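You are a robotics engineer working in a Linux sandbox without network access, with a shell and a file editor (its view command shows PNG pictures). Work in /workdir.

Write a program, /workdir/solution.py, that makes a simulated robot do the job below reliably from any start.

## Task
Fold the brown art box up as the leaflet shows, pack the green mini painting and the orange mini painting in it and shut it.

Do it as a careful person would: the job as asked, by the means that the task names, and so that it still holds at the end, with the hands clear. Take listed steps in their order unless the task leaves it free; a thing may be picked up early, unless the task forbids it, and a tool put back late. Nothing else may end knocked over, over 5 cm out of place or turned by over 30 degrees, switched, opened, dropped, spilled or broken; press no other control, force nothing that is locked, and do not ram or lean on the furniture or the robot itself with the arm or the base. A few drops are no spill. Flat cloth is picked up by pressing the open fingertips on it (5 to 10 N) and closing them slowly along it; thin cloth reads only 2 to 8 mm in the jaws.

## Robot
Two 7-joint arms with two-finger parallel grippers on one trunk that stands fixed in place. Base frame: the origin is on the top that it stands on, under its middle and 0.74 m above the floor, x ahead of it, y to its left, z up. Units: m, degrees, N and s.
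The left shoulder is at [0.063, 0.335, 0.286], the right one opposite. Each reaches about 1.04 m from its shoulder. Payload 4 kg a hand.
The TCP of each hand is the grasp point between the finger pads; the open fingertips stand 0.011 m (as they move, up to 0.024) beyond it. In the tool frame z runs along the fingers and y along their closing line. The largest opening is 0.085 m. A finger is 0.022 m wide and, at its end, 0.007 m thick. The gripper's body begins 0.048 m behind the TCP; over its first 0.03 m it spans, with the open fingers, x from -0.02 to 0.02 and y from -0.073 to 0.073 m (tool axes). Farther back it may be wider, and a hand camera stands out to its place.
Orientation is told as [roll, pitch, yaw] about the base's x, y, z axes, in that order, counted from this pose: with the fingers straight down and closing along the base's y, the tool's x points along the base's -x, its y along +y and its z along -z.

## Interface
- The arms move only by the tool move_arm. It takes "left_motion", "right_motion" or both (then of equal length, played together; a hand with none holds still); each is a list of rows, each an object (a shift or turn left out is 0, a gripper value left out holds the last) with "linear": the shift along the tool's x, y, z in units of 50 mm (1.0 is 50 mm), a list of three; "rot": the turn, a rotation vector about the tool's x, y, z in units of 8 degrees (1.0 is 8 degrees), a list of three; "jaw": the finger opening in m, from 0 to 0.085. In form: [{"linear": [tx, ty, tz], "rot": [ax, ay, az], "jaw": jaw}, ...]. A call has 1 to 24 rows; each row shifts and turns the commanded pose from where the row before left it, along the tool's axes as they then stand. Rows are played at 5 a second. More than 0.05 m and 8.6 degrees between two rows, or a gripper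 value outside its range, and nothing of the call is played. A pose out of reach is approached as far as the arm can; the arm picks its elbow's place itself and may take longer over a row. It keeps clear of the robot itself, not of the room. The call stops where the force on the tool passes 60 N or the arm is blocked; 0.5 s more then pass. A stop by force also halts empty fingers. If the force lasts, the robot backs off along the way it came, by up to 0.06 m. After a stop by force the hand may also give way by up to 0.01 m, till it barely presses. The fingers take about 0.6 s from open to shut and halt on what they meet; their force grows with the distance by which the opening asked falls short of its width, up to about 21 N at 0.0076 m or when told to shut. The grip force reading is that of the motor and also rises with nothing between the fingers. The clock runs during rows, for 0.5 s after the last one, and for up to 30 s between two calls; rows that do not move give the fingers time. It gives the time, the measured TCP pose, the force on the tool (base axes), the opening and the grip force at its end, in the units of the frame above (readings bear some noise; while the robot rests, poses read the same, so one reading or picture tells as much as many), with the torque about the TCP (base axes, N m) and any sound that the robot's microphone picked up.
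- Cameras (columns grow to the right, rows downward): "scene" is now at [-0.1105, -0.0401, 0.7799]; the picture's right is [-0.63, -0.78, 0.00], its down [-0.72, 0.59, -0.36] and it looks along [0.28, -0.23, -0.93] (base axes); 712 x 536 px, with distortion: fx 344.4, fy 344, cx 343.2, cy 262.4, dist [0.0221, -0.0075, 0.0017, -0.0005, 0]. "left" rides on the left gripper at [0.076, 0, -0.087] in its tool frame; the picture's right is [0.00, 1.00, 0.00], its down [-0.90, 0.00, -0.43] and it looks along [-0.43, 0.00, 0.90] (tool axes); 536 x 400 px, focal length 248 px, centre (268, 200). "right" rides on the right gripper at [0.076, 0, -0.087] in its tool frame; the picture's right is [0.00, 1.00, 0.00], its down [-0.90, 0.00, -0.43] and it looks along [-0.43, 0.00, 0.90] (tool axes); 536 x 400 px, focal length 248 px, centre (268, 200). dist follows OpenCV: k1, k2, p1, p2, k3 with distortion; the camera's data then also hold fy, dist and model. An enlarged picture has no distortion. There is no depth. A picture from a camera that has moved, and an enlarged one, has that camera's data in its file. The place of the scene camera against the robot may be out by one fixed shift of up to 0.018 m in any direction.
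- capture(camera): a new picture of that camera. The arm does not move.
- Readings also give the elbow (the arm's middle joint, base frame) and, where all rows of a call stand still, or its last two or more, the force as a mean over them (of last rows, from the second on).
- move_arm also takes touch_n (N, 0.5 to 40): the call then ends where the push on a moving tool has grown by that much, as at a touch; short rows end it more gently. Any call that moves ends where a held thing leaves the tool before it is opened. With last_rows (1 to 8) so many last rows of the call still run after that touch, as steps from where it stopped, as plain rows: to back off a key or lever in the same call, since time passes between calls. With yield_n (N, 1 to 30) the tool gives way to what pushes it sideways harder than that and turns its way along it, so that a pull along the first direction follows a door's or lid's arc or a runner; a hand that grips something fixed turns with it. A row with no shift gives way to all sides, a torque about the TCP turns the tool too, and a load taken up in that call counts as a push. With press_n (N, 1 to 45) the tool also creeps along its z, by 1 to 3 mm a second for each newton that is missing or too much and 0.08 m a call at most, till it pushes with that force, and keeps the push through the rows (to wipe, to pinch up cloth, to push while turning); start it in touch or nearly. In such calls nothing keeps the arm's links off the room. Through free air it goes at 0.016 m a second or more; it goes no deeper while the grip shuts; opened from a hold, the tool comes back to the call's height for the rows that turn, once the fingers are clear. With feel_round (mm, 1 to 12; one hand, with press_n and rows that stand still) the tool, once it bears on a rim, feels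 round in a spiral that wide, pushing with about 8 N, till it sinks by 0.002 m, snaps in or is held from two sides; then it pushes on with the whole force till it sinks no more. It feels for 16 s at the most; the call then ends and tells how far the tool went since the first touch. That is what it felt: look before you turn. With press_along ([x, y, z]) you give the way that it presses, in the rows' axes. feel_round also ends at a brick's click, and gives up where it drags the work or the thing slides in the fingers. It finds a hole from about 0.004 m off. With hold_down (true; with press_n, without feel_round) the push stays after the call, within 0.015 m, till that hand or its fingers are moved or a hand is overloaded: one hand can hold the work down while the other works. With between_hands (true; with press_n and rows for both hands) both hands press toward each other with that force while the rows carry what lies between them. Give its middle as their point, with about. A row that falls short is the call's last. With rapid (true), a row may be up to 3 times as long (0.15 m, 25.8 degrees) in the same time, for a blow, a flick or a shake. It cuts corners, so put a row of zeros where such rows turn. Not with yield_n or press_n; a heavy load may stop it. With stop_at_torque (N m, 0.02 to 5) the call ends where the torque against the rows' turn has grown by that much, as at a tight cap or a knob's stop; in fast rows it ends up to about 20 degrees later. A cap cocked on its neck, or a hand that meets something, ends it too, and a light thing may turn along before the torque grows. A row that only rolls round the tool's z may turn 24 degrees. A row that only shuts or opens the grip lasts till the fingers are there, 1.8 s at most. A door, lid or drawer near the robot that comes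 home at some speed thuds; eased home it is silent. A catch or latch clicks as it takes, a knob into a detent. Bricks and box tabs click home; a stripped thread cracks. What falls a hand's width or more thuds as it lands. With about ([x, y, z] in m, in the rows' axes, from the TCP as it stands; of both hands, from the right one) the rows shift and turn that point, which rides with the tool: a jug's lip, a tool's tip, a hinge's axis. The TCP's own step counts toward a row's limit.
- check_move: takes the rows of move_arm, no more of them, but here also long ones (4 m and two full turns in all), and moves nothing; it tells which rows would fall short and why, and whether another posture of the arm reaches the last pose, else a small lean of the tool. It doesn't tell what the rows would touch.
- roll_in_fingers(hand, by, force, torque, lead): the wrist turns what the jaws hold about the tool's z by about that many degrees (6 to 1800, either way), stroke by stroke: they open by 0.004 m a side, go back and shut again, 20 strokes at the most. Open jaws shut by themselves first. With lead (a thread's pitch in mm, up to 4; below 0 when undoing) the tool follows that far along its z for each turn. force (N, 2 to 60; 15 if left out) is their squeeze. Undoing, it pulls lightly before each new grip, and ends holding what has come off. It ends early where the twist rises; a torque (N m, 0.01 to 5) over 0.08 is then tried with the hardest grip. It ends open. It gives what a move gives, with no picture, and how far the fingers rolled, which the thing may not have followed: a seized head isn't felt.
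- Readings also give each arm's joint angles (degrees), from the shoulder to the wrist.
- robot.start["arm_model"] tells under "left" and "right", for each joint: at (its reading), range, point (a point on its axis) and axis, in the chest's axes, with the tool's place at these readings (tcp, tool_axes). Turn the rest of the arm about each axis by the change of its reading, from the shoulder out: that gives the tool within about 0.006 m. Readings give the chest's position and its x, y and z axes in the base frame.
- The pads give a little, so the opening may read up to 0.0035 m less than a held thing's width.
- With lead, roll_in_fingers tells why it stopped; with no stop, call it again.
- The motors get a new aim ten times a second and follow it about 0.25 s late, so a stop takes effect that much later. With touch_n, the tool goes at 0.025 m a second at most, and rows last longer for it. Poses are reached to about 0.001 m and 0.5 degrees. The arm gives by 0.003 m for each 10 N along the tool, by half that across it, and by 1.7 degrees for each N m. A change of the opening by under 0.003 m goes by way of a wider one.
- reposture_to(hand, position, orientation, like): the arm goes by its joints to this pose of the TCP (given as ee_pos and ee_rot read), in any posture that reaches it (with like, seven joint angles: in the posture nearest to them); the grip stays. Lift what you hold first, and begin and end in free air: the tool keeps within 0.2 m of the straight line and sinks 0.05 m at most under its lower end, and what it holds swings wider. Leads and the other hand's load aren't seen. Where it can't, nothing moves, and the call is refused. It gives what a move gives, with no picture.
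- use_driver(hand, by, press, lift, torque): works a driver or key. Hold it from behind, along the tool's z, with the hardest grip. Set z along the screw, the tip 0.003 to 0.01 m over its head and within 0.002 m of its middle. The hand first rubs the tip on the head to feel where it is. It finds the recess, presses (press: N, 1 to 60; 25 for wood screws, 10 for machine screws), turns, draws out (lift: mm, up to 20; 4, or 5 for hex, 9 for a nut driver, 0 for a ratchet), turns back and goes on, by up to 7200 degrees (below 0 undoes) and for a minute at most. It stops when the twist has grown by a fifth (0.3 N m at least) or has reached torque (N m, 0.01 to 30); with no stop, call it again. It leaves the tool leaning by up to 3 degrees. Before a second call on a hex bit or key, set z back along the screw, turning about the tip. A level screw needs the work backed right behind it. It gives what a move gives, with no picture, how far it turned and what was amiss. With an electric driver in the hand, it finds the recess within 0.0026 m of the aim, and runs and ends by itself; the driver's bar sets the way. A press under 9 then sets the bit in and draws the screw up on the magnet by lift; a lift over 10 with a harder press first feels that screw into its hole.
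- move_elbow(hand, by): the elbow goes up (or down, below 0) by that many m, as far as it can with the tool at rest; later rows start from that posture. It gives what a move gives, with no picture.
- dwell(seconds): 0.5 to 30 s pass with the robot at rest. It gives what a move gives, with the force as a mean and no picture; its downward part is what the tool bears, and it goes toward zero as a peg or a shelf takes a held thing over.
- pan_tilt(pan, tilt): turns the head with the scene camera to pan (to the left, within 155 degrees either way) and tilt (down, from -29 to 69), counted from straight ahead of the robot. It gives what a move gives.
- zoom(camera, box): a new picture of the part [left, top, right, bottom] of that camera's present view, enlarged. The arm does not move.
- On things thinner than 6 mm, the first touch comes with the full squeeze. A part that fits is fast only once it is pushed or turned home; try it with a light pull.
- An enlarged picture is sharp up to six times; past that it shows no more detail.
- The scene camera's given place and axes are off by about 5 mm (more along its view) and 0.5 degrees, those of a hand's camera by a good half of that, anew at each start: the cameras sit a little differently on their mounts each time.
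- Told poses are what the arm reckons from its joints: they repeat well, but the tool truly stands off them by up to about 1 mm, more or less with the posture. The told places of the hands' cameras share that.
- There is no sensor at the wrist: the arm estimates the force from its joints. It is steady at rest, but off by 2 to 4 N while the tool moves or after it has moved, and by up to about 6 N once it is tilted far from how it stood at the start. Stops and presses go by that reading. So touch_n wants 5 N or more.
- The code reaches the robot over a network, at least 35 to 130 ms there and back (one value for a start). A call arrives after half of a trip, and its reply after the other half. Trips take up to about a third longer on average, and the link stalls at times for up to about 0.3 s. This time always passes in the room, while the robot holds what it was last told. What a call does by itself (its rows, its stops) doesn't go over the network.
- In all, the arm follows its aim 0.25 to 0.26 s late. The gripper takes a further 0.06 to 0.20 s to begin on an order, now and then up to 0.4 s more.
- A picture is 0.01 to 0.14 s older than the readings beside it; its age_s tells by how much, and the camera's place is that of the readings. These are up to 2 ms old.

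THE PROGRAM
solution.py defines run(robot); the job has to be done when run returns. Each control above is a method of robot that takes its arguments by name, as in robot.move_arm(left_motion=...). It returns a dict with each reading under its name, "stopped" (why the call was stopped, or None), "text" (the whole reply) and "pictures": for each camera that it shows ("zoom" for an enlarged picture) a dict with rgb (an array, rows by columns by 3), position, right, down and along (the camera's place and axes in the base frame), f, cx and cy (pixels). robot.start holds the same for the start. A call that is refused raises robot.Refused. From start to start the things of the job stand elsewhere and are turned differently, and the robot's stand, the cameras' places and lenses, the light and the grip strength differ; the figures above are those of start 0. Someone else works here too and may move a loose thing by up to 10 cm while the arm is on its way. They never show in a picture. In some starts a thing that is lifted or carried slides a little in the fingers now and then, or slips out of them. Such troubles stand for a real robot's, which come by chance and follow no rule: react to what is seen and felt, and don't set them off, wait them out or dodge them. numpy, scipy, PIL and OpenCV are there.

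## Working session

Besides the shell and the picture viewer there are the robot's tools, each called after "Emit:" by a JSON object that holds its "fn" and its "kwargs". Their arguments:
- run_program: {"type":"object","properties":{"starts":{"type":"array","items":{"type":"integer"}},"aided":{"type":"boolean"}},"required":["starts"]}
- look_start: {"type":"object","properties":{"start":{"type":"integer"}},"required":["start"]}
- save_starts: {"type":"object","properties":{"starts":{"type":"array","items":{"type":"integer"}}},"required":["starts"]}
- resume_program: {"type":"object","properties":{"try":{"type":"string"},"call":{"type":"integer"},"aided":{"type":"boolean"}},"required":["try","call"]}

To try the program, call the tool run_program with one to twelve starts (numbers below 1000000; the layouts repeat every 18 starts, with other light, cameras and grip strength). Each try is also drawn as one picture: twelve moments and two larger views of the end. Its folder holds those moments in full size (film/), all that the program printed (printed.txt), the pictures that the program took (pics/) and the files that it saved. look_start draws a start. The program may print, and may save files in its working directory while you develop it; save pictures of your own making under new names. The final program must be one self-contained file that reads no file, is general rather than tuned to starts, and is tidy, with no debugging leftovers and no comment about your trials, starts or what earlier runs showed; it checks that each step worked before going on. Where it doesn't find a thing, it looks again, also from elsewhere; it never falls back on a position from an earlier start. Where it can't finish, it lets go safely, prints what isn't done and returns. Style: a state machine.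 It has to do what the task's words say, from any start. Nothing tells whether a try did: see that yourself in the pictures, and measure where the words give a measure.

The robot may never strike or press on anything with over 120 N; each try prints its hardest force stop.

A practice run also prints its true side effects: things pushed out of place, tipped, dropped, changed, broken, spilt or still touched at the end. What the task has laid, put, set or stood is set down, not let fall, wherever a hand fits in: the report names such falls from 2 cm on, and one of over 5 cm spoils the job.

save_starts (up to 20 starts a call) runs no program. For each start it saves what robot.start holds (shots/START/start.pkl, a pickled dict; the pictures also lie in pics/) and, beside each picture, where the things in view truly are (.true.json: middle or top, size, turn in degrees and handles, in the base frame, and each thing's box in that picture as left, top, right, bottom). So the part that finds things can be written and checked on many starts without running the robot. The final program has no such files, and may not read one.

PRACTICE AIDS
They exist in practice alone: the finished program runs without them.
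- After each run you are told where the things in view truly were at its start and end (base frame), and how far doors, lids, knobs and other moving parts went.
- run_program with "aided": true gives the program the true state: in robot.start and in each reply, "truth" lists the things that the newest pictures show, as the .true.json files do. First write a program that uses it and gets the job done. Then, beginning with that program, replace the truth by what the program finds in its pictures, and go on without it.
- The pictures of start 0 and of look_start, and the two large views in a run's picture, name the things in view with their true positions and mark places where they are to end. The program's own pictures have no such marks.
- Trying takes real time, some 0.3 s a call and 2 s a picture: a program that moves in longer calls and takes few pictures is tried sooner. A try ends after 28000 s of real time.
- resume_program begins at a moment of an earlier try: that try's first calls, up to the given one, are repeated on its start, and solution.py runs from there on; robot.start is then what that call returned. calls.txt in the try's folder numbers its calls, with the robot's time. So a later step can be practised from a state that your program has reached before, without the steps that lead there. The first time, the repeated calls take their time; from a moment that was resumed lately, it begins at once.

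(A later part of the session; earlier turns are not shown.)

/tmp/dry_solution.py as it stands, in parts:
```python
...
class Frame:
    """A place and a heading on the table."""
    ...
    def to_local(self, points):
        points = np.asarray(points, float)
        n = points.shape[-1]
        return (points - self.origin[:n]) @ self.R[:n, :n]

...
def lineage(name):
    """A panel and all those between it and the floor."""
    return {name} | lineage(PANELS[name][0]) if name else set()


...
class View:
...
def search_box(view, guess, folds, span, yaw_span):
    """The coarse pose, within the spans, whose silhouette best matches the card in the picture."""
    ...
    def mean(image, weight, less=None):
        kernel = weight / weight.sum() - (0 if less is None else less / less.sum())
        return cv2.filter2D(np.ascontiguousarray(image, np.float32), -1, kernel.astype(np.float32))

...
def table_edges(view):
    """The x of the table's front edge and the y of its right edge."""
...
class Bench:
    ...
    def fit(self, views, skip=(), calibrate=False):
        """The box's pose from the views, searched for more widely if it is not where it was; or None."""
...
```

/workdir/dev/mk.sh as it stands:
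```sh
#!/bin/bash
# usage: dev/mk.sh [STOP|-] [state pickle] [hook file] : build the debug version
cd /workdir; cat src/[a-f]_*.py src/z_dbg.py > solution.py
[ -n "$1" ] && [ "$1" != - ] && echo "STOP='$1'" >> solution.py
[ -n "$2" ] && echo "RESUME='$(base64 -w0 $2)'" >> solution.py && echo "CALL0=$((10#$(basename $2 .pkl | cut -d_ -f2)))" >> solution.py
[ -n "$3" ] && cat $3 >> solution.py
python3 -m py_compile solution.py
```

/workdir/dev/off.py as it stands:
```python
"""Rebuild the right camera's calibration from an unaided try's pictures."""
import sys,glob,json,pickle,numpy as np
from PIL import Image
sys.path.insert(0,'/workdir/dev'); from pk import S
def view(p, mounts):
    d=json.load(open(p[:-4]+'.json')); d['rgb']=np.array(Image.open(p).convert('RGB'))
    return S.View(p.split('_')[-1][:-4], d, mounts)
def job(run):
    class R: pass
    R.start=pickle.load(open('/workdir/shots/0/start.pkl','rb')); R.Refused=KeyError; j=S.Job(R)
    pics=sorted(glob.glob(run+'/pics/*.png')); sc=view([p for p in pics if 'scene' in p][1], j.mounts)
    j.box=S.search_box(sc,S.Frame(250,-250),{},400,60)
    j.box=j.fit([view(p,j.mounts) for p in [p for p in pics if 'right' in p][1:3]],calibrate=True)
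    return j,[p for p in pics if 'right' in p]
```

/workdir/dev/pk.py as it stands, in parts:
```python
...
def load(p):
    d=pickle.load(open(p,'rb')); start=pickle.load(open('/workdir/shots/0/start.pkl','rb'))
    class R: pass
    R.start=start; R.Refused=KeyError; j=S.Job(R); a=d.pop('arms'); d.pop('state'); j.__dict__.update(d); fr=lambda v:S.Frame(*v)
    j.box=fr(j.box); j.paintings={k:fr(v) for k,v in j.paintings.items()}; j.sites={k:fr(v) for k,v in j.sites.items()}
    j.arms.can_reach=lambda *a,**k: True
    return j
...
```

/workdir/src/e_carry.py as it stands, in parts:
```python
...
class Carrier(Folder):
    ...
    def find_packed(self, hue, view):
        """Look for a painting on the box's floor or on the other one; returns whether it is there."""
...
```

```bash
cd /workdir && cat src/b_vision.py | sed -n 1,330p
```

```text
# ---------------------------------------------------------------- the box as a model

CARD = 3.0
PAINTING = np.array([76.0, 51.0, 16.0])


def band(x0, x1, half0, half1=None):
    return [(x0, -half0), (x1, -(half1 or half0)), (x1, half1 or half0), (x0, half0)]


def list_panels():
    """name: (parent, a point of its crease, the way it lies from the crease, its outline when flat)."""
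    panels = {
        "floor": (None, (0, 0), 0, band(-66.5, 66.5, 76.5)),
        "front wall": ("floor", (66.5, 0), 0, band(66.5, 109.7, 77)),
        "wall top": ("front wall", (109.7, 0), 0, band(109.7, 116.4, 74)),
        "inner wall": ("wall top", (116.4, 0), 0, band(116.4, 157, 72)),
        "back wall": ("floor", (-66.5, 0), 180, band(-66.5, -109.5, 77)),
        "lid": ("back wall", (-109.5, 0), 180, band(-109.5, -232, 72.5)),
        "flap": ("lid", (-232, 0), 180, band(-232, -268, 67, 55.5)),
    }
    halves = {
        "side": ("floor", (0, 76.5), 90, [(-63.3, 76.5), (63.3, 76.5), (63.3, 119.5), (-63.3, 119.5)]),
        "front ear": ("{} side", (63.3, 0), 0, [(63.3, 80), (118.5, 80), (118.5, 108), (99, 117.3), (63.3, 117.3)]),
        "back ear": ("{} side", (-63.3, 0), 180,
                     [(-63.3, 80), (-114, 80), (-114, 108), (-94, 117.3), (-63.3, 117.3)]),
        "tab": ("inner wall", (157, 0), 0, [(157, 25), (160.2, 25), (160.2, 59), (157, 59)]),
        "wing": ("lid", (0, 72.3), 90, [(-116.5, 72.3), (-119.7, 81.2), (-130.8, 93.4), (-154.7, 107),
                                        (-213.5, 107), (-226.5, 72.3)]),
    }
    for (hand, side), (name, (parent, crease, way, outline)) in product(SIDE.items(), halves.items()):
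        panels[f"{hand} {name}"] = (parent.format(hand), np.multiply(crease, (1, side)), way * side,
                                    np.multiply(outline, (1, side)))
    return panels


PANELS = list_panels()
# The folds of the box once it stands ready to be packed.
OPEN_BOX = {"front wall": 89, "wall top": 83, "inner wall": 96, "back wall": 44, "lid": 3, "flap": 58,
            **{f"{hand} {name}": 89 for hand in SIDE for name in ("side", "front ear", "back ear", "wing")}}
# Its folds after a lid that was bent down has sprung open again.
SPRUNG_LID = {"back wall": 52, "lid": 50, "flap": 58}


def lineage(name):
    """A panel and all those between it and the floor."""
    return {name} | lineage(PANELS[name][0]) if name else set()


def slabs(folds):
    """The corners of every panel in the box frame, for the fold angles given by name."""
    placed, corners = {None: (np.eye(3), np.zeros(3))}, {}
    for name, (parent, crease, way, outline) in PANELS.items():
        R, t = placed[parent]
        pivot, bend = np.r_[crease, CARD / 2], turn(folds.get(name, 0) * np.r_[unit(way - 90), 0])
        R, t = placed[name] = R @ bend, t + R @ (pivot - bend @ pivot)
        corners[name] = np.array([(x, y, z) for z in (0, CARD) for x, y in outline]) @ R.T + t
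    return corners


# ---------------------------------------------------------------- pictures

MOUNT_ERROR = {"scene": np.repeat([12, 0.5], 3), "left": np.repeat([3, 0.3], 3), "right": np.repeat([3, 0.3], 3)}


class Grid:
    """Square cells on the table, rows along the frame's x and columns along its y."""

    def __init__(self, frame, xs, ys, cell):
        self.frame, self.cell, self.corner = frame, cell, np.array([xs[0], ys[0]], float)
        self.xs, self.ys = (np.arange(a, b + cell / 2, cell) for a, b in (xs, ys))
        self.points = frame.to_base(np.stack(np.meshgrid(self.xs, self.ys, indexing="ij"), -1))

    def index(self, points):
        return (self.frame.to_local(points) - self.corner) / self.cell

    def paint(self, shapes):
        """Which cells lie in the convex hulls of the given sets of points."""
        mask = np.zeros(self.points.shape[:2], np.uint8)
        for shape in shapes:
            hull = cv2.convexHull(np.round(16 * self.index(shape)[:, ::-1]).astype(np.int32))
            cv2.fillConvexPoly(mask, hull, 1, shift=4)
        return mask

    def look_up(self, image, points):
        i = np.clip(np.round(self.index(points)).astype(int), 0, np.array(image.shape[:2]) - 1)
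        return image[i[..., 0], i[..., 1]]


class View:
    """A picture whose colours are logarithms of their share of the table's white."""

    def __init__(self, camera, shot, mounts):
        self.camera, self.shot, self.mounts = camera, shot, mounts
        colour = np.log(np.asarray(shot["rgb"], np.float32) + 6)
        low, high = np.percentile(colour[..., 2], [80, 96])
        self.colour = colour - np.median(colour[(colour[..., 2] >= low) & (colour[..., 2] <= high)], axis=0)

    def place(self, mount=None):
        """The camera's true place and axes, given how it sits on its mount."""
        mount = self.mounts[self.camera] if mount is None else mount
        axes = np.array([self.shot[key] for key in ("right", "down", "along")], float).T
        return 1000 * np.asarray(self.shot["position"], float) + axes @ mount[:3], axes @ turn(mount[3:])

    def rays(self, points, height=0.0):
        eye, axes = self.place()
        return (np.concatenate([points, np.full(points.shape[:-1] + (1,), height)], -1) - eye) @ axes

    def read(self, points, height=0.0):
        """The colours seen toward a 2-D array of x, y points at one height; NaN outside the picture."""
        rays, shot = self.rays(points, height), self.shot
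        x, y = np.moveaxis(rays[..., :2] / np.maximum(rays[..., 2:], 1e-3), -1, 0)
        r2 = np.minimum(x * x + y * y, 3)
        k1, k2, p1, p2, k3 = shot.get("dist", np.zeros(5))
        k = 1 + r2 * (k1 + r2 * (k2 + r2 * k3))
        u = shot["cx"] - 0.5 + shot["f"] * (x * k + 2 * p1 * x * y + p2 * (r2 + 2 * x * x))
        v = shot["cy"] - 0.5 + shot.get("fy", shot["f"]) * (y * k + 2 * p2 * x * y + p1 * (r2 + 2 * y * y))
        u, v = (np.clip(w, -9, 9999).astype(np.float32) for w in (u, v))
        return cv2.remap(self.colour, u, v, cv2.INTER_LINEAR, borderValue=(np.nan,) * 3)

    def shadow(self, points, mount=None):
        """Where points appear on the table's plane."""
        eye = self.place(mount)[0]
        return eye[:2] + (points - eye)[:, :2] * eye[2] / np.maximum(eye[2] - points[:, 2:], 20)


def tint(colour):
    return colour[..., 0] - colour[..., 2]


def ramp(value, zero, one):
    return np.clip((value - zero) / (one - zero), 0, 1)


def card_likeness(colour):
    """+1 on brown card, -1 off it, 0 where the picture does not tell."""
    t, yellow = tint(colour), colour[..., 1] - colour[..., 2]
    like = ramp(t, 0.25, 0.42) * ramp(t, 1.25, 1.0) * ramp(yellow / np.maximum(t, 0.1), 0.3, 0.45)
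    return np.nan_to_num((2 * like - 1) * ramp(colour[..., 0], -1.7, -1.3))


# ---------------------------------------------------------------- finding the box


def silhouette(view, box, folds):
    return [view.shadow(box.to_base(corners)) for corners in slabs(folds).values()]


def search_box(view, guess, folds, span, yaw_span):
    """The coarse pose, within the spans, whose silhouette best matches the card in the picture."""
    cell, ring = 4.0, np.ones((9, 9), np.uint8)
    best = (-np.inf, guess)
    for yaw in np.arange(-yaw_span, yaw_span + 1, 3):
        frame = guess.child(yaw=yaw)
        inside = Grid(frame, (-340, 220), (-180, 180), cell).paint(silhouette(view, frame, folds))
        kernel = 2.0 * inside - cv2.dilate(inside, ring) - 0.7 * cv2.erode(inside, ring)
        grid = Grid(frame, (-340 - span, 220 + span), (-180 - span, 180 + span), cell)
        card = card_likeness(view.read(grid.points)).astype(np.float32)
        score = cv2.matchTemplate(card, kernel.astype(np.float32), cv2.TM_CCORR) / np.abs(kernel).sum()
        at = np.array(np.unravel_index(score.argmax(), score.shape))
        if score.max() > best[0]:
            best = (score.max(), frame.child(*(at * cell - span)))
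    return best[1]


def outline(view, box, folds, skip):
    """Points of the model (box frame) that lie on its silhouette, with their outward directions."""
    points, normals, corners = [], [], slabs(folds)
    shapes = dict(zip(corners, silhouette(view, box, folds)))
    for name, shape in shapes.items():
        hull = cv2.convexHull(shape.astype(np.float32), returnPoints=False).ravel()
        for i, j in zip(hull, np.roll(hull, -1)):
            along = shape[j] - shape[i]
            length = np.linalg.norm(along)
            if length > 9 and name not in skip:
                normal = np.array([along[1], -along[0]]) / length
                normal *= np.sign(normal @ (shape[i] - shape.mean(0)))
                shares = np.linspace(3, length - 3, int(length / 4))[:, None] / length
                points += list(corners[name][i] + shares * (corners[name][j] - corners[name][i]))
                normals += [normal] * len(shares)
    points, normals = np.array(points), np.array(normals)
    grid = Grid(box, (-400, 260), (-230, 230), 1.0)
    mask, seen = grid.paint(shapes.values()), view.shadow(box.to_base(points))
    free = ~np.any([grid.look_up(mask, seen + d * normals) for d in (2, 4, 7)], axis=0)
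    return points[free], normals[free]


def match_outline(view, box, folds, skip, reach):
    """Pairs outline points with the card's edge seen near them; also counts the points in sight."""
    points, normals = outline(view, box, folds, skip)
    seen = view.shadow(box.to_base(points))
    offsets = np.arange(-reach - 3, reach + 3.1, 0.5)
    lines = seen[:, None] + offsets[:, None] * normals[:, None]
    colour = np.mean([view.read(lines + d * normals[:, None, ::-1] * (1, -1)) for d in (-1.3, 0, 1.3)], axis=0)
    in_sight = np.isfinite(colour).all((1, 2)) & (np.nan_to_num(colour[:, -1, 0]) > -1.3)
    profile = np.clip(np.nan_to_num(tint(colour)), 0, 0.48)
    kernel = np.array([[1, 2, 2, 3, 3, 2, 0, -2, -3, -3, -2, -2, -1]], np.float32) / 13
    step = cv2.filter2D(profile, -1, kernel)[:, 6:-6]
    row, i = np.arange(len(step)), (step * (1 - 0.3 * np.abs(offsets[6:-6]) / reach))[:, 1:-1].argmax(1) + 1
    before, peak, after = step[row, i - 1], step[row, i], step[row, i + 1]
    found = offsets[6 + i] + 0.25 * np.clip((after - before) / np.maximum(2 * peak - before - after, 1e-6), -2, 2)
    good = in_sight & (peak > 0.17) & (np.abs(found) < reach - 0.6)
    return points[good], normals[good], view.rays((seen + found[:, None] * normals)[good]), in_sight.sum()


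def fit_box(views, box, folds, skip=(), calibrate=False):
    """Refine the box's pose, and if asked the cameras' mounts, on the silhouette's edges.

    Returns the pose and the share of the outline in sight that agrees with it.
    """
    cameras = sorted({view.camera for view in views}) if calibrate else []
    mounts, start = views[0].mounts, box
    for reach in (10, 5, 3):
        matches = [match_outline(view, box, folds, skip, reach) for view in views]
        if sum(len(match[0]) for match in matches) < 25:
            return box, 0.0

        def misses(x):
            frame, found = Frame(*x[:3]), []
            tried = {**mounts, **dict(zip(cameras, x[3:].reshape(-1, 6)))}
            for view, (points, normals, rays, _) in zip(views, matches):
                eye, axes = view.place(tried[view.camera])
                rays = rays @ axes.T
                edge = eye[:2] - rays[:, :2] * eye[2] / rays[:, 2:]
                found.append(np.sum((view.shadow(frame.to_base(points), tried[view.camera]) - edge) * normals, 1))
            return np.concatenate(found)

        def cost(x):
            miss = misses(x) / (reach / 5)
            priors = [x[3 + 6 * i:9 + 6 * i] / MOUNT_ERROR[camera] for i, camera in enumerate(cameras)]
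            return np.concatenate([0.5 * np.sign(miss) * np.sqrt(np.log1p(miss ** 2)),
                                   (x[:3] - [start.x, start.y, start.yaw]) / 20, *priors])

        x = least_squares(cost, np.concatenate([[box.x, box.y, box.yaw], *[mounts[c] for c in cameras]]),
                          x_scale="jac", max_nfev=25).x
        box = Frame(*x[:3])
        mounts.update(zip(cameras, x[3:].reshape(-1, 6)))
    return box, np.sum(np.abs(misses(x)) < 1.5) / max(sum(match[3] for match in matches), 1)


def fold_angle(view, box, folds, name, angles):
    """The first of the angles at which that panel's silhouette matches the picture about as well as at any."""
    grid = Grid(box, (-400, 260), (-200, 200), 1.0)
    card = card_likeness(view.read(grid.points))
    score = np.array([np.sum(card * grid.paint(silhouette(view, box, {**folds, name: a}))) for a in angles])
    return float(angles[np.argmax(score > score.max() - 6)])


# ---------------------------------------------------------------- finding the paintings and the table

# How each flower differs from its white margin, in red and in blue, each less green.
HUES = {"green": np.array([-0.15, -0.06]), "orange": np.array([0.11, -0.14])}


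def painting_score(colour, hue, cell, yaw):
    """For every cell: how much it looks like the middle of a white canvas with that flower and a rim all round."""
    cells = np.arange(-int(52 / cell), int(52 / cell) + 1) * cell
    local = Frame(yaw=yaw).to_local(np.stack(np.meshgrid(cells, cells, indexing="ij"), -1))
    depths = np.concatenate([PAINTING[:2] / 2 - local, PAINTING[:2] / 2 + local], -1)
    depth, sides = depths.min(-1), [depths.argmin(-1) == side for side in range(4)]
    margin, middle, blur = (depth > 1.5) & (depth < 7), np.linalg.norm(local / (22, 15), axis=-1) < 1, max(2.0, cell)

    def mean(image, weight, less=None):
        kernel = weight / weight.sum() - (0 if less is None else less / less.sum())
        return cv2.filter2D(np.ascontiguousarray(image, np.float32), -1, kernel.astype(np.float32))

    flower = mean(colour[..., [0, 2]] - colour[..., 1:2], middle, margin)
    strength = flower @ HUES[hue] / (HUES[hue] @ HUES[hue])
    off_hue = np.linalg.norm(flower - strength[..., None] * HUES[hue], axis=-1)
    white = ramp(np.ptp(colour, axis=-1), 0.4, 0.2) * ramp(colour[..., 2], -0.9, -0.5)
    clean = np.min([mean(white, margin & side) for side in sides], axis=0)
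    dark = mean(colour.max(-1) < -0.9, depth > 1.5)
    light = np.clip(colour[..., 2], np.median(colour[..., 2]) - 0.5, None)
    inside, outside = (ramp(np.abs(depth - at), blur, 0) for at in (blur, -blur))
    rim = np.mean([np.sqrt(ramp(mean(light, inside * side, outside * side), 0, 0.5)) for side in sides], axis=0)
    return (ramp(strength, 0.2, 0.7) * ramp(strength, 3.2, 2.6) * ramp(off_hue, 0.11, 0.06) * ramp(clean, 0.6, 0.9)
            * ramp(dark, 0.06, 0.01) * rim)


def find_painting(view, hue, grid, height=PAINTING[2]):
    """The painting's pose (x along its long side) if the picture shows the whole of it within the grid."""
    score, pose = 0, None
    for yaws, span, cell in ((range(-90, 90, 10), 0, 0), (range(-90, 90, 4), 76, 2.0), (range(-4, 5), 58, 1.0)):
        grid = Grid(pose, (-span, span), (-span, span), cell) if pose else grid
        colour, score = np.nan_to_num(view.read(grid.points, height), nan=-3), 0
        for yaw in yaws:
            scores = painting_score(colour, hue, grid.cell, yaw)
            at = np.unravel_index(scores.argmax(), scores.shape)
            if scores[at] > score:
                score, pose = scores[at], Frame(*grid.points[at], grid.frame.yaw + yaw)
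        if score < 0.1:
            return None
    return pose if score > 0.58 else None


def table_edges(view):
    """The x of the table's front edge and the y of its right edge."""
    grid = Grid(BASE, (-40, 700), (-1000, 500), 2.0)
    colour = view.read(grid.points)
    light = cv2.GaussianBlur(colour[..., 2], (0, 0), 1)
    top = np.nan_to_num(ramp(np.abs(tint(colour)), 0.2, 0.1) * ramp(light, -0.6, -0.35))
    drop = np.nan_to_num(ramp(light[:-6] - light[6:], 0.1, 0.8)) * top[:-6]
    front = np.argmax(cv2.GaussianBlur(drop.sum(1), (0, 0), 1.5).ravel() * (grid.xs[3:-3] > 250)) + 3
    drop = (np.nan_to_num(ramp(light[:, 6:] - light[:, :-6], 0.1, 0.5)) * top[:, 6:])[:front]
    right = np.argmax(cv2.GaussianBlur(drop.sum(0), (0, 0), 1.5).ravel() * (grid.ys[3:-3] < -250)) + 3
    return grid.xs[front], grid.ys[right]


def clutter(view, grid, known):
    """Cells under coloured things that are larger than a painting and not among the known shapes."""
    colour = np.nan_to_num(view.read(grid.points))
    coloured = (colour.max(-1) - colour.min(-1) > 0.45) & ~cv2.dilate(grid.paint(known), np.ones((9, 9))).astype(bool)
    coloured = cv2.morphologyEx(coloured.astype(np.uint8), cv2.MORPH_OPEN, np.ones((3, 3)))
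    count, labels, stats, _ = cv2.connectedComponentsWithStats(coloured)
    return coloured & (stats[:, cv2.CC_STAT_AREA] * grid.cell ** 2 > 2 * PAINTING[0] * PAINTING[1])[labels]
```

```bash
cd /workdir && cat dev/pk.py; python3 - <<'E'
import pickle,sys
d=pickle.load(open('dev/st103/state_0406.pkl','rb'))
for k,v in d.items(): print(k, v if k not in('clutter','posts') else v.shape)
E
ls runs/064_start114/pics | grep png | sort -n | tr '\n' ' '; sed -n 1,140p src/d_fold.py
```

```text
import sys,glob,pickle,time,numpy as np
src=''.join(open(f).read() for f in sorted(glob.glob('/workdir/src/[a-f]_*.py')))
open('/tmp/dry_solution.py','w').write(src); sys.path.insert(0,'/tmp'); import dry_solution as S
def load(p):
    d=pickle.load(open(p,'rb')); start=pickle.load(open('/workdir/shots/0/start.pkl','rb'))
    class R: pass
    R.start=start; R.Refused=KeyError; j=S.Job(R); a=d.pop('arms'); d.pop('state'); j.__dict__.update(d); fr=lambda v:S.Frame(*v)
    j.box=fr(j.box); j.paintings={k:fr(v) for k,v in j.paintings.items()}; j.sites={k:fr(v) for k,v in j.sites.items()}
    j.arms.can_reach=lambda *a,**k: True
    return j
def draw(j,room,path='/tmp/m.png',extra=()):
    import cv2
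    im=np.full((620,1150,3),255,np.uint8); px=lambda p:(int(400-p[1]),int(560-p[0]))
    cv2.line(im,px((j.front_edge,400)),px((j.front_edge,j.right_edge)),(0,0,0)); cv2.line(im,px((0,j.right_edge)),px((j.front_edge,j.right_edge)),(0,0,0))
    for f,bl in room:
        for (a,b),(c,d) in bl: cv2.polylines(im,[np.array([px(p) for p in f.to_base([(a,b),(a,d),(c,d),(c,b)])])],True,(200,160,120))
    for p in j.clutter: cv2.circle(im,px(p),2,(0,180,220),-1)
    for p in j.posts: cv2.circle(im,px(p),2,(0,0,0),-1)
    for h,f in list(j.paintings.items())+list(extra):
        cv2.polylines(im,[np.array([px(p) for p in f.to_base([(-38,-25),(-38,25),(38,25),(38,-25)])])],True,{'green':(0,160,0),'orange':(0,100,255)}.get(h,(255,0,255)),2)
    cv2.imwrite(path,im)
mounts {'scene': array([0., 0., 0., 0., 0., 0.]), 'left': array([-4.24073935e+00,  2.26898305e+00, -2.83397693e+00, -3.17478910e-03,
        4.87814160e-02,  8.41756335e-02]), 'right': array([ 1.63542494e+00,  1.62178275e+00, -6.35196003e+00, -2.41207494e-01,
        4.95680641e-02,  1.49923171e-03])}
box (317, -119, 0)
folds {'left front ear': 89, 'left back ear': 89, 'left side': 87, 'right front ear': 89, 'right back ear': 89, 'right side': 87, 'front wall': 89, 'wall top': 83, 'inner wall': 96, 'flap': 58, 'left wing': 90, 'right wing': 90, 'back wall': 41.0, 'lid': 3}
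paintings {'green': (308.4366943920978, -153.19880570098837, -5.346731722098271), 'orange': (307.9020899325969, -82.15997939175865, -5.346731722098271)}
checked {'left side', 'left ears', 'flap', 'left wing', 'orange', 'green', 'right wing', 'right side', 'right ears'}
tries Counter({'nudge': 1})
front_edge 404.0
right_edge -408.0
sites {'tray': (326.0, -115.0, 0.0), 'lid': (369.0, -120.0, 0.0), 'back': (369.0, -115.0, 0.0), 'pack': (317, -119, 0)}
clutter (389, 2)
posts (54, 2)
state shut
arms ({'left': array([2.23449737, 0.21450328, 0.        ]), 'right': array([0., 0., 0.])}, '')
holder left
000_left.png 000_right.png 000_scene.png 003_scene.png 005_right.png 008_right.png 009_scene.png 010_scene.png 013_right.png 020_right.png 027_right.png 035_right.png 043_right.png 051_right.png 055_left.png 058_left.png 063_right.png 065_right.png 088_right.png 090_right.png 111_right.png 114_right.png 134_right.png 136_right.png 157_right.png 159_right.png 177_right.png 201_right.png 249_right.png 251_right.png 260_right.png 262_right.png 277_left.png 282_right.png 301_right.png 303_right.png 325_right.png 328_right.png 330_right.png 350_right.png 352_right.png 361_right.png 363_right.png 367_right.png 378_right.png 387_right.png 393_right.png 405_right.png 407_right.png 433_right.png 437_right.png 439_right.png 447_right.png 449_right.png 451_right.png 459_right.png 461_right.png 463_right.png # ---------------------------------------------------------------- folding

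Hold = namedtuple("Hold", "hand x y R")
Crease = namedtuple("Crease", "hand hinge length hold bend squeeze tilt", defaults=[12, 0])
Bend = namedtuple("Bend", "rest over extra")

SIDE_HOLD = {hand: Hold(hand, 10, 44 * side, attitude(80 * side, 17, 80 * side)) for hand, side in SIDE.items()}
MIDDLE_HOLD = Hold("right", 8, -10, attitude(-45, 36, -45))

# A panel springs back to the angle `rest` if it was bent to the angle `over` and `extra` mm more.
SIDE_BEND, WING_BEND, FLAP_BEND = Bend(87, 150, 5), Bend(90, 154, 3), Bend(58, 105, 0)
# The panels that are lifted off the table by their free edge; each hinge's x points at that edge.
CREASES = {
    "left side": Crease("left", (0, 76.5, 90), 43, SIDE_HOLD["right"], SIDE_BEND, 10),
    "right side": Crease("right", (0, -76.5, -90), 43, SIDE_HOLD["left"], SIDE_BEND, 9),
    "flap": Crease("left", (-232, 0, 180), 36, Hold("right", -140, 0, attitude(0, 22, 0)), FLAP_BEND),
    "left wing": Crease("left", (-175, 72.3, 90), 34.7, Hold("right", -160, -35, attitude(-45, 25, -35)), WING_BEND),
    "right wing": Crease("right", (-168, -72.3, -90), 34.7, Hold("left", -175, 36, attitude(80, 17, 80)), WING_BEND,
                         9, -22),
}

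# Rolling the front wall up: its angle, the inner wall's bend, the finger's place on that and the hand's lean.
CURL = [(0, 0, 35, 26), (15, 5, 35, 26), (30, 10, 35, 26), (45, 12, 35, 26), (60, 12, 33, 26), (75, 12, 30, 26),
        (88, 15, 25, 26), (89, 35, 22, 26), (89, 55, 20, 27), (89, 75, 18, 29), (89, 95, 18, 32),
        (89, 110, 18, 35), (89, 125, 18, 37), (89, 135, 18, 38)]
# Shutting the jaws over the front wall and the inner wall: the outer fingertip's height, the lean and the opening.
GATHER = [(31, 47, 45), (22, 47, 46), (22, 40, 42), (22, 32, 38), (22, 24, 34), (22, 16, 31), (22, 8, 27), (22, 0, 24)]
# Rocking the inner wall home: the hand's lean, the opening expected and the opening asked for.
ROCK = [(-5, 21, 21), (-10, 18, 18), (-10, 16, 10), (-6, 14, 6), (-3, 12, 2), (0, 10, 0), (3, 10, 0), (0, 10, 0),
        (-3, 10, 4), (0, 10, 6)]
# Pushing the upright lid over: its slope and the finger's distance from its hinge.
TIP_OVER = [(80, 98), (75, 90), (70, 80), (65, 70), (60, 60), (55, 52), (50, 45), (45, 40), (40, 36)]

FRONT_HINGE, BACK_HINGE, LID_HINGE = np.array([(66.5, 1.5), (-66.5, 1.5), (-66.5, 44.5)])
WALL_MIDDLE = 63.2


class Folder(Bench):
    """The motions that move, fold and shut the box. Card springs back, so folds are overbent and held a while."""

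    def on_card(self, hold, above):
        return self.box.tip(hold.x, hold.y, CARD + tip_sag(hold.R) + above, hold.R)

    def back_hold(self):
        """The left hand's hold behind the front wall; far to the right it leans out from under the right arm."""
        share = ramp(self.box.y, -200, -290)
        return Hold("left", 3 * share - 40, 0, attitude(180 - 45 * share, 26 + 5 * share, 180 - 45 * share))

    def approach(self, left, right, height=100, elbow_out=False):
        """Bring the hands to the box one after the other and already turned, so that they cannot meet."""
        self.stand_by({"left": left, "right": right})
        if elbow_out and self.arms.swivel("right") > -20:
            self.arms.reposture("right", self.arms.aim["right"], -35)
        self.arms.travel(height, left=left)
        self.arms.travel(height, right=right)

    def press(self, hold, force):
        """Pin the card to the table with shut fingers that already stand over the place."""
        self.holder = hold.hand
        self.arms.go(hold.hand, self.on_card(hold, 2), *[self.on_card(hold, -force * GIVE * k) for k in (0.4, 0.7, 1)])
        if not 0.4 < self.arms.lag(hold.hand)[2] / (force * GIVE) < 1.6:
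            raise Trouble("the card was not felt where it should lie")

    def drag(self, shift):
        """Slide the flat blank along under a fingertip, which slips ahead of it a little."""
        x, y = (20, 0) - 0.15 * shift @ self.box.R[:2, :2]
        arm = self.box.to_base([x, y]) + np.minimum(0, shift * (1, 0)) - SHOULDER["right"]
        lean = np.clip((330 - np.linalg.norm(arm)) / 5, 0, 35)
        hold = Hold("right", x, y, attitude(-90 - self.box.yaw, lean, -self.box.yaw))
        self.arms.travel(60, right=self.on_card(hold, 30))
        self.press(hold, 13)
        end = self.arms.aim["right"]._replace(p=self.arms.aim["right"].p + np.r_[1.1 * shift, 0])
        self.arms.go("right", end, step=12)
        self.arms.go("right", raised(end, 40))

    def swing(self, angle):
        """Turn the flat blank about its lid by nudging the edge of a front ear."""
        def finger(share, clearance, height=0.0):
            return swung(self.box, share * angle).tip(80, -np.sign(angle) * (117.3 + SHUT_HALF + clearance),
                                                      tip_sag(R) + 0.3 + height, R)

        arm = self.box.to_base([80, -np.sign(angle) * 125]) - SHOULDER["right"]
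        R = attitude(0, np.clip((330 - np.linalg.norm(arm)) / 5, 0, 35), 0)
        self.arms.travel(60, right=finger(0, 8, 25))
        self.arms.go("right", finger(0, 8), finger(0, 3), step=12)
        self.arms.go("right", *[finger(share, 0) for share in np.linspace(0, 1, 6)], step=8)
        self.arms.go("right", finger(1, 6), finger(1, 6, 40))

    def crease(self, name):
        """Lift a flat panel by its edge, get behind it and overbend it."""
        hand, hinge, length, hold, (_, over, extra), squeeze, tilt = CREASES[name]
        frame, go = self.box.child(*hinge), self.arms.go

        def finger(x, z, lean=0):
            R = turn(tilt * X) @ attitude(0, lean)
            return frame.tip(x, 0, z + 6.5 * abs(unit(tilt)[1]), R, inner_edge=True)

        def on_edge(angle):
            push = (min(angle / 80, 0.3) * unit(angle + 90) - unit(angle)) * (squeeze, 0.7 * squeeze)
            return finger(*length * unit(angle) + push - (0, 0.5))

        def on_back(angle, radius, depth=0):
            point = (0, 1.5) + radius * unit(angle) + (1.5 - depth) * unit(angle - 90)
            return finger(*point, np.clip((angle - 60) / 3, 0, 15))

        self.approach(**{hand: finger(length + 8, 60), hold.hand: self.on_card(hold, 60)})
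        self.press(hold, 40)
        go(hand, finger(length + 8, 8))
        go(hand, finger(length + 8, -0.5), finger(length - squeeze, -0.5), step=5)
        for angles in np.array_split(np.arange(5, 56, 5), 2):
            go(hand, *map(on_edge, angles))
        go(hand, finger(0.6 * length + 4, 0.8 * length), finger(length + 6, 0.6 * length), step=15)
        sweep = [finger(length * unit(a)[0] - 1, max(3, length * unit(a)[1] - 11)) for a in range(25, 66, 10)]
        bend = [on_back(a, length - 10) for a in range(78, min(143, int(over)), 8)]
        go(hand, finger(length + 6, 3), step=15)
        go(hand, *sweep, *bend, on_back(over, length - 7), on_back(over, length - 7, extra))
        self.arms.wait(5)
        go(hand, *bend[::-1], finger(length - 10, 70))

    def fold_ears(self, hand, ends):
        """Sweep ears (+1 front, -1 back) inward and squeeze them against their side wall."""
        def jaws(x, y, opening, z=24):
            return self.box.tip(x * end, (y + opening / 2) * SIDE[hand], z, attitude(0, lean), opening)

        def on_ear(angle, radius=33, opening=52, z=24):
            cos, sin = unit(angle)
            allowance = 18 * np.tan(np.radians(lean)) * ramp(angle, 120, 90)
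            return jaws(63.3 + FINGER_HALF + radius * cos + 1.5 * sin + allowance,
                        76.5 - radius * sin + 1.5 * cos + 12.5 * ramp(angle, 100, 80), opening, z)

        hold = SIDE_HOLD[OTHER[hand]]
        for end in ends:
            lean = 18 if (hand, end) == ("right", -1) else 0
            if end == ends[0]:
                self.approach(**{hand: on_ear(-52, z=70), hold.hand: self.on_card(hold, 60)})
                self.press(hold, 24)
            sweep = [on_ear(a) for a in range(-40, 81, 15)] + [on_ear(92, 33, 48), on_ear(104, 34, 44)]
            squeeze = [jaws(50.3, 79.5 - opening, opening) for opening in (35, 30, 25, 21, 16, 16)]
            self.arms.go(hand, on_ear(-52, z=70), on_ear(-52))
            self.arms.go(hand, *sweep, on_ear(115, 36, 44), jaws(50.3, 45, 41), *squeeze)
```

```bash
cd /workdir && cat > dev/mkstate.py <<'E'
"""usage: mkstate.py run call boxpic : rebuild a 'shut' state from an unaided try's pictures"""
import sys,os; sys.path.insert(0,'/workdir/dev')
from off import *
from collections import Counter
run,call,pic=sys.argv[1],int(sys.argv[2]),sys.argv[3]
j,rights=job(run)
num=lambda p:int(os.path.basename(p).split('_')[0])
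lefts=sorted(glob.glob(run+'/pics/*left.png'),key=num)[1:3]
after=[p for p in sorted(rights,key=num) if num(p)>num(lefts[1])][0]
j.box=S.search_box(view(after,j.mounts),S.Frame(320,-150),{},200,30); j.box=j.fit([view(after,j.mounts)])
seen=j.fit([view(p,j.mounts) for p in lefts],calibrate=True)
bias=j.box.origin-seen.origin
edge=np.mean([S.table_edges(view(p,j.mounts))[0] for p in rights[1:3]])
print('bias',bias,'edge',edge,j.mounts)
j.folds=dict(S.OPEN_BOX); j.box=S.Frame(edge-93,-115,0)
v=view(f'{run}/pics/{pic}_right.png',j.mounts)
j.box=j.fit([v],[n for n in S.PANELS if 'back wall' in S.lineage(n)]); print(j.box)
P={h:j.find_packed(h,v) and j.paintings[h] for h in S.SLOTS} if 0 else {}
j.paintings={h:S.Frame(0,0,0) for h in S.SLOTS}
for h in S.SLOTS: print(h, j.find_packed(h,v), j.box.to_local(j.paintings[h].origin), j.paintings[h].yaw-j.box.yaw)
d=pickle.load(open('/workdir/dev/st103/state_0406.pkl','rb'))
tup=lambda f:(f.x,f.y,f.yaw)
d.update(mounts=j.mounts,box=tup(j.box),folds=dict(S.OPEN_BOX),paintings={h:tup(f) for h,f in j.paintings.items()},front_edge=edge,arms=({'left':bias,'right':np.zeros(3)},''),clutter=np.empty((0,2)))
d['sites']={'tray':(edge-78,-115,0),'lid':(edge-35,-115,0),'back':(edge-35,-115,0),'pack':(edge-93,-115,0)}
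out=f'/workdir/dev/st{run.split("start")[-1]}'; os.makedirs(out,exist_ok=True)
pickle.dump(d,open(f'{out}/state_{call:04d}.pkl','wb'))
E
python3 dev/mkstate.py runs/064_start114 357 405; cat runs/064_start114/pics/407_right.json | head -c 600; sed -n '/def find_packed/,/^$/p' src/e_carry.py
```

```text
bias [ 1.72148363 -0.84271967  0.        ] edge 407.0 {'scene': array([0., 0., 0., 0., 0., 0.]), 'left': array([-3.12032473, -0.21877098, -1.33656159, -0.32460386, -0.08606745,
        0.00535361]), 'right': array([-1.01526811e+00, -1.75593813e+00, -1.30598482e+00,  6.60868178e-02,
       -3.24704025e-02,  8.21173218e-04])}
(314.5, -114.3) mm, 0.3 degrees
green True [ -3.00060917 -42.0348995    0.        ] -5.0
orange True [-3.00060917 29.9651005   0.        ] -2.0
{"position": [0.3168, -0.1801, 0.3179], "right": [-1.0, -0.0051, 0.003], "down": [-0.0032, 0.9037, 0.4283], "along": [-0.005, 0.4282, -0.9037], "f": 248.0, "cx": 268.0, "cy": 200.0, "age_s": 0.095}    def find_packed(self, hue, view):
        """Look for a painting on the box's floor or on the other one; returns whether it is there."""
        for layers in (1, 2):
            seen = find_painting(view, hue, Grid(self.box, (-80, 80), (-90, 90), 2.0), CARD + layers * PAINTING[2])
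            if seen and self.in_box(seen):
                self.paintings[hue] = seen
                return True
        return False
```

```bash
cd /workdir && dev/mk.sh - dev/st114/state_0357.pkl dev/hook_w.py && tail -5 solution.py | cut -c1-100
```

```text
    LOG('end t', round(spy.t))
RESUME='gASVzwgAAAAAAAB9lCiMBm1vdW50c5R9lCiMBXNjZW5llIwWbnVtcHkuX2NvcmUubXVsdGlhcnJheZSMDF9yZWNvbnN0
CALL0=357
WATCH={'shut_lid':'scene'}
LIMIT['shut']=1
```

Emit:
{"fn": "resume_program", "kwargs": {"try": "064_start114", "call": 357, "aided": true}}

```text
start 114: the program ran to its end; ended at 771 s after 42 calls; force stops 0; side effects: none; picture: runs/065_start114/film.png
truly, at the start (base frame, m): brown art box middle [0.21, -0.123, 0.002], turned 104.0 degrees; green mini painting middle [0.31, -0.312, 0.008], turned -113.0 degrees; brown art box inside top [0.209, -0.123, 0.003], turned 104.0 degrees; orange mini painting middle [0.134, 0.146, 0.008], turned -142.0 degrees; brown art box inner wall middle [0.344, -0.089, 0.002], turned to 0.0 degrees (shut 90.0, open 0.0); brown art box wall top middle [0.32, -0.095, 0.002], turned to -0.0 degrees (shut 90.0, open 0.0); brown art box front wall middle [0.296, -0.101, 0.002], turned to -0.0 degrees (shut 90.0, open 0.0); brown art box right front ear middle [0.274, -0.006, 0.002], turned to -0.0 degrees (shut 90.0, open 0.0); brown art box left front ear middle [0.322, -0.196, 0.002], turned to -0.0 degrees (shut 90.0, open 0.0)
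truly, at the end (base frame, m): brown art box inside top [0.313, -0.115, 0.003], turned 90.0 degrees; yellow t-shirt middle [0.244, 0.363, 0.022], its own corners (two of the hem, then the upper outer ends) [[0.294, 0.386, 0.003], [0.24, 0.357, 0.002], [0.212, 0.425, 0.001], [0.288, 0.248, 0.002]], the middle of its top edge [0.199, 0.328, 0.002], 22% lying open
truly, parts that move: brown art box inner wall turns from 90 (shut) to 0 (open) degrees: 0 at the start, 0 to 111.7 on the way, 93.7 at the end; brown art box wall top turns from 90 (shut) to 0 (open) degrees: -0 at the start, -0 to 99 on the way, 85.3 at the end; brown art box front wall turns from 90 (shut) to 0 (open) degrees: -0 at the start, -0 to 90.8 on the way, 89.3 at the end; brown art box right front ear turns from 90 (shut) to 0 (open) degrees: -0 at the start, -34.7 to 157.2 on the way, 89.5 at the end; brown art box left front ear turns from 90 (shut) to 0 (open) degrees: -0 at the start, -47.2 to 151.5 on the way, 89.5 at the end; brown art box left side turns from 90 (shut) to 0 (open) degrees: 0 at the start, 0 to 151.3 on the way, 89.4 at the end; brown art box right side turns from 90 (shut) to 0 (open) degrees: 0 at the start, 0 to 148.2 on the way, 89 at the end; brown art box back wall turns from 90 (shut) to 0 (open) degrees: -0 at the start, -0.2 to 90.6 on the way, 88.7 at the end
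The box is folded, packed and shut.
```

```bash
cd /workdir && cat runs/065_start114/log.txt | cut -c1-260; ls runs/065_start114/pics | grep png | tr '\n' ' '
```

```text
shut call 357 t 705
   saw 314.3,-114.6,0.1 | true fw=89 iw=94 rfe=90 rlw=90 rs=89 lf=58 lbe=88 lfe=90 llw=91 ls=89 wt=85 box 314,-115,0 t0 g(311,-157,11,1,t0) o(310,-85,11,-1,t0)
     @ 364 shut_lid:986 l [-217.3    1.7  109.1] F[ 0.6 -0.7  0.7] w0.0 r [86.5 -0.1 67.2] F[-1.8  2.2  1.3] w0.0 bw=41 fw=89 iw=94 rbe=92 rlw=90 rs=89 lf=58 lbe=88 llw=91 ls=89 wt=85 box 314,-115,0 t0 g(311,-157,11,1,t0) o(310,-85,11,-1,t0)
     @ 366 shut_lid:988 l [-217.3    1.7  109.4] F[ 0.  -0.7  0.2] w0.0 r [87.7  0.1 59.8] F[0.7 1.3 8.3] w0.0 bw=41 fw=89 iw=94 rbe=92 rlw=90 rs=89 lf=58 lbe=88 llw=91 ls=89 wt=85 box 314,-115,0 t0 g(311,-157,11,1,t0) o(310,-85,11,-1,t0)
     @ 368 shut_lid:992 l [-66.9   1.1 168.7] F[-1.4  0.4 -1.1] w0.0 r [87.7  0.1 59.7] F[ 0.9 -0.1  8.7] w0.0 bw=91 fw=89 iw=94 rbe=92 rlw=90 rs=89 l=6 lf=58 lbe=90 llw=91 ls=89 wt=85 box 313,-115,0 t0 g(311,-157,11,1,t0) o(310,-85,11,-1,t0)
     @ 370 shut_lid:993 l [-53.7   0.8  93.6] F[-0.1 -1.2  2.8] w0.0 r [87.8  0.1 59.6] F[-0.8  0.7  8.4] w0.0 bw=91 fw=89 iw=94 rbe=92 rlw=90 rs=89 l=46 lf=58 lbe=90 llw=91 ls=89 wt=85 box 313,-115,0 t0 g(311,-157,11,1,t0) o(310,-85,11,-1,t0)
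     @ 372 shut_lid:998 l [-53.6   1.   93.3] F[-0.4 -1.7  2.8] w0.0 r [112.1   0.2 131.2] F[-0.9 -1.3  0.7] w0.0 bw=91 fw=89 iw=94 rbe=92 rlw=90 rs=89 l=46 lf=58 lbe=90 llw=91 ls=89 wt=85 box 314,-114,0 t0 g(311,-157,11,1,t0) o(311,-85,11,-1,t0)
     @ 374 shut_lid:999 l [-48.7   0.9  86.6] F[-1.4 -0.4  2.5] w0.0 r [111.9   0.3 130.7] F[-0.8 -1.  -0.5] w0.0 bw=91 fw=89 iw=94 rbe=92 rlw=90 rs=89 l=59 lf=58 lbe=90 llw=91 ls=89 wt=85 box 314,-114,0 t0 g(311,-157,11,1,t0) o(311,-85,11,-1,t0)
     @ 376 shut_lid:1000 l [-48.6   0.9  86.3] F[-0.7 -1.   1.6] w0.0 r [ 78.7   0.  112. ] F[-0.2 -0.2  2.8] w0.0 bw=91 fw=89 iw=94 rbe=92 rlw=90 rs=89 l=60 lf=65 lbe=90 llw=91 ls=89 wt=85 box 314,-114,0 t0 g(311,-157,11,1,t0) o(311,-85,11,-1,t0)
     @ 378 shut_lid:1001 l [-49.3   1.3  86.3] F[-3.1 -0.6  1.3] w0.0 r [ 66.4  -0.5 101.4] F[3.  1.8 2.4] w0.0 bw=90 fw=89 iw=94 rbe=92 rlw=90 rs=89 l=61 lf=100 lbe=90 llw=91 ls=89 wt=85 box 313,-115,0 t0 g(311,-157,11,1,t0) o(310,-85,11,-1,t0)
     @ 380 shut_lid:1003 l [-43.7   0.4  76.7] F[-1.8 -1.5  4.1] w0.0 r [74.9 -0.8 71.2] F[-3.1  1.4 -1.6] w0.0 bw=91 fw=89 iw=94 rbe=92 rlw=90 rs=89 l=77 lf=97 lbe=90 llw=91 ls=89 wt=85 box 314,-115,0 t0 g(312,-157,11,1,t0) o(311,-85,11,-1,t0)
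     @ 382 shut_lid:1005 l [-43.7   0.5  76.7] F[-1.6 -2.7  4.2] w0.0 r [ 97.1  -0.2 101.6] F[0.8 1.2 0.2] w0.0 bw=90 fw=89 iw=94 rbe=92 rlw=90 rs=89 l=78 lf=97 lbe=90 llw=91 ls=89 wt=85 box 314,-115,0 t0 g(312,-157,11,1,t0) o(311,-85,11,-1,t0)
     @ 384 shut_lid:1006 l [-42.6   1.   69.4] F[-1.6  0.1  4.5] w0.0 r [ 97.   -0.2 101.1] F[ 0.5 -0.6  0.3] w0.0 bw=89 fw=89 iw=94 rbe=92 rlw=90 rs=89 l=90 lf=89 lbe=90 llw=91 ls=89 wt=85 box 314,-115,0 t0 g(312,-157,11,1,t0) o(311,-85,11,-1,t0)
     @ 386 shut_lid:1011 l [-42.6   1.   69.3] F[-1.3 -0.1  4.2] w0.0 r [61.7  0.2 76.2] F[ 0.4 -0.1 -0.7] w0.0 bw=89 fw=89 iw=94 rbe=92 rlw=90 rs=89 l=91 lf=89 lbe=90 llw=91 ls=89 wt=85 box 314,-115,0 t0 g(312,-157,11,1,t0) o(311,-85,11,-1,t0)
     @ 388 shut_lid:1012 l [-42.5   1.   69.3] F[-1.  -0.3  3.8] w0.0 r [62.1 -0.  71.4] F[-3.2 -2.7 18.2] w0.0 bw=89 fw=89 iw=94 rbe=92 rlw=90 rs=89 l=91 lf=89 lbe=90 llw=91 ls=89 wt=85 box 315,-115,0 t0 g(312,-157,11,1,t0) o(311,-85,11,-1,t0)
     @ 390 wait:159 l [-42.4   1.   69.2] F[-0.8 -0.6  3.7] w0.0 r [62.2  0.1 71.4] F[-4.2 -3.7 19.1] w0.0 bw=89 fw=89 iw=94 rbe=92 rlw=90 rs=89 l=91 lf=89 lbe=90 llw=91 ls=89 wt=85 box 315,-115,0 t0 g(312,-157,11,1,t0) o(312,-85,11,-1,t0)
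     @ 392 shut_lid:1014 l [-43.8   1.5  99.8] F[-0.1 -0.1 -0.1] w0.0 r [ 62.3  -0.6 101.1] F[-0.1  2.8  0.4] w0.0 bw=89 fw=89 iw=94 rbe=92 rlw=90 rs=89 l=92 lf=88 lbe=89 llw=91 ls=89 wt=85 box 315,-115,0 t0 g(312,-157,11,1,t0) o(312,-85,11,-1,t0)
check_shut call 392 t 752
   saw 315.5,-114.7,0.2 lid=86 | true bw=89 fw=89 iw=94 rlw=90 rs=89 l=92 lf=88 llw=91 ls=89 wt=85 box 315,-115,0 t0
end t 771
406_right.png 408_right.png 413_scene.png 415_scene.png 417_scene.png 419_scene.png 421_scene.png 423_scene.png 425_scene.png 427_scene.png 429_scene.png 431_scene.png 433_scene.png 435_scene.png 437_scene.png 439_scene.png 441_scene.png 446_right.png 
```

```bash
cd /workdir && cat runs/065_start114/calls.txt | tail -45 | tr '\n' ';'; echo; sed -n '/def behind_lid/,/def shut_lid/p' src/d_fold.py; grep -n "def \|^class " src/a_core.py
```

```text
355 701.4 s move_arm;356 705.0 s move_arm;357 705.1 s capture;358 705.9 s move_arm;359 706.0 s capture;360 711.3 s move_arm;361 714.7 s move_arm;362 717.8 s move_arm;363 719.0 s move_arm;364 719.1 s capture;365 720.5 s move_arm;366 720.6 s capture;367 723.6 s move_arm;368 723.7 s capture;369 726.1 s move_arm;370 726.2 s capture;371 728.8 s move_arm;372 728.9 s capture;373 729.9 s move_arm;374 730.0 s capture;375 731.4 s move_arm;376 731.5 s capture;377 733.9 s move_arm;378 734.0 s capture;379 738.0 s move_arm;380 738.1 s capture;381 739.7 s move_arm;382 739.8 s capture;383 742.2 s move_arm;384 742.3 s capture;385 744.1 s move_arm;386 744.2 s capture;387 746.0 s move_arm;388 746.0 s capture;389 750.6 s dwell;390 750.8 s capture;391 752.4 s move_arm;392 752.4 s capture;393 754.7 s move_arm;394 757.2 s move_arm;395 760.8 s dwell;396 764.0 s move_arm;397 764.1 s capture;398 770.4 s move_arm;399 771.2 s move_arm;
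    def behind_lid(self, angle, camera, y, below=25):
        """Shut fingers just behind the lid's upper edge, with the back wall at that angle."""
        x, z = BACK_HINGE + 166 * unit(180 - angle)
        return self.box.tip(x - 1.5 - (FINGER_HALF if camera == 180 else SHUT_HALF), y, z - below, attitude(camera))

    def stand_back(self):
        """Raise the back wall, with the lid, till it stands against the ears."""
        flat = self.folds.get("back wall", 0) < 18
        first = self.box.tip(-232, 30, 70, attitude(90), 70) if flat else self.box.tip(-255, 20, 150, attitude(90))
        self.approach(first, self.on_card(MIDDLE_HOLD, 60), 100 if flat else 170)
        self.press(MIDDLE_HOLD, 28)
        if flat:
            self.lift_back()
        self.arms.go("left", self.box.tip(-255, 20, 45, attitude(90)))
        self.arms.go("left", *[self.behind_lid(angle, 90, 20) for angle in range(25, 101, 5)])
        self.arms.wait(4)
        self.arms.go("left", *[self.behind_lid(angle, 90, 20) for angle in (85, 70, 50, 40)],
                     self.behind_lid(40, 90, 20, -70))

    def shut_lid(self):
30:class Trouble(Exception):
34:def unit(angle):
38:def bearing(v):
42:def wrap(angle, period=360):
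46:def turn(rotvec):
50:def rotvec(R):
54:def attitude(camera, lean=0, toward=0):
59:def finger_reach(opening):
64:def tip_sag(R):
69:def raised(pose, by):
73:def gap(points, blocks):
80:def hand_gap(pose, points):
88:class Frame:
91:    def __init__(self, x=0.0, y=0.0, yaw=0.0):
96:    def __repr__(self):
99:    def to_base(self, points):
104:    def to_local(self, points):
109:    def near(self, other, distance, angle):
112:    def child(self, x=0, y=0, yaw=0):
115:    def tip(self, x, y, z, R, opening=0, inner_edge=False):
127:class Arms:
130:    def __init__(self, robot):
138:    def pose(self, hand):
142:    def force(self, hand):
145:    def opening(self, hand):
148:    def lag(self, hand):
152:    def take(self, reply):
158:    def wait(self, seconds):
162:    def fill(start, way, step, swing):
173:    def rows(start, poses):
184:    def move(self, ways, step=45, swing=8.4, **options):
208:    def go(self, hand, *way, **options):
211:    def polar(self, hand, pose):
219:    def route(self, hand, goal, height, start=None):
237:    def travel(self, height=120, **goals):
246:    def swivel(self, hand):
250:    def reposture(self, hand, goal, swivel=0):
260:    def fly(self, height, **goals):
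267:    def can_reach(self, hand, *goals, height=120):
```

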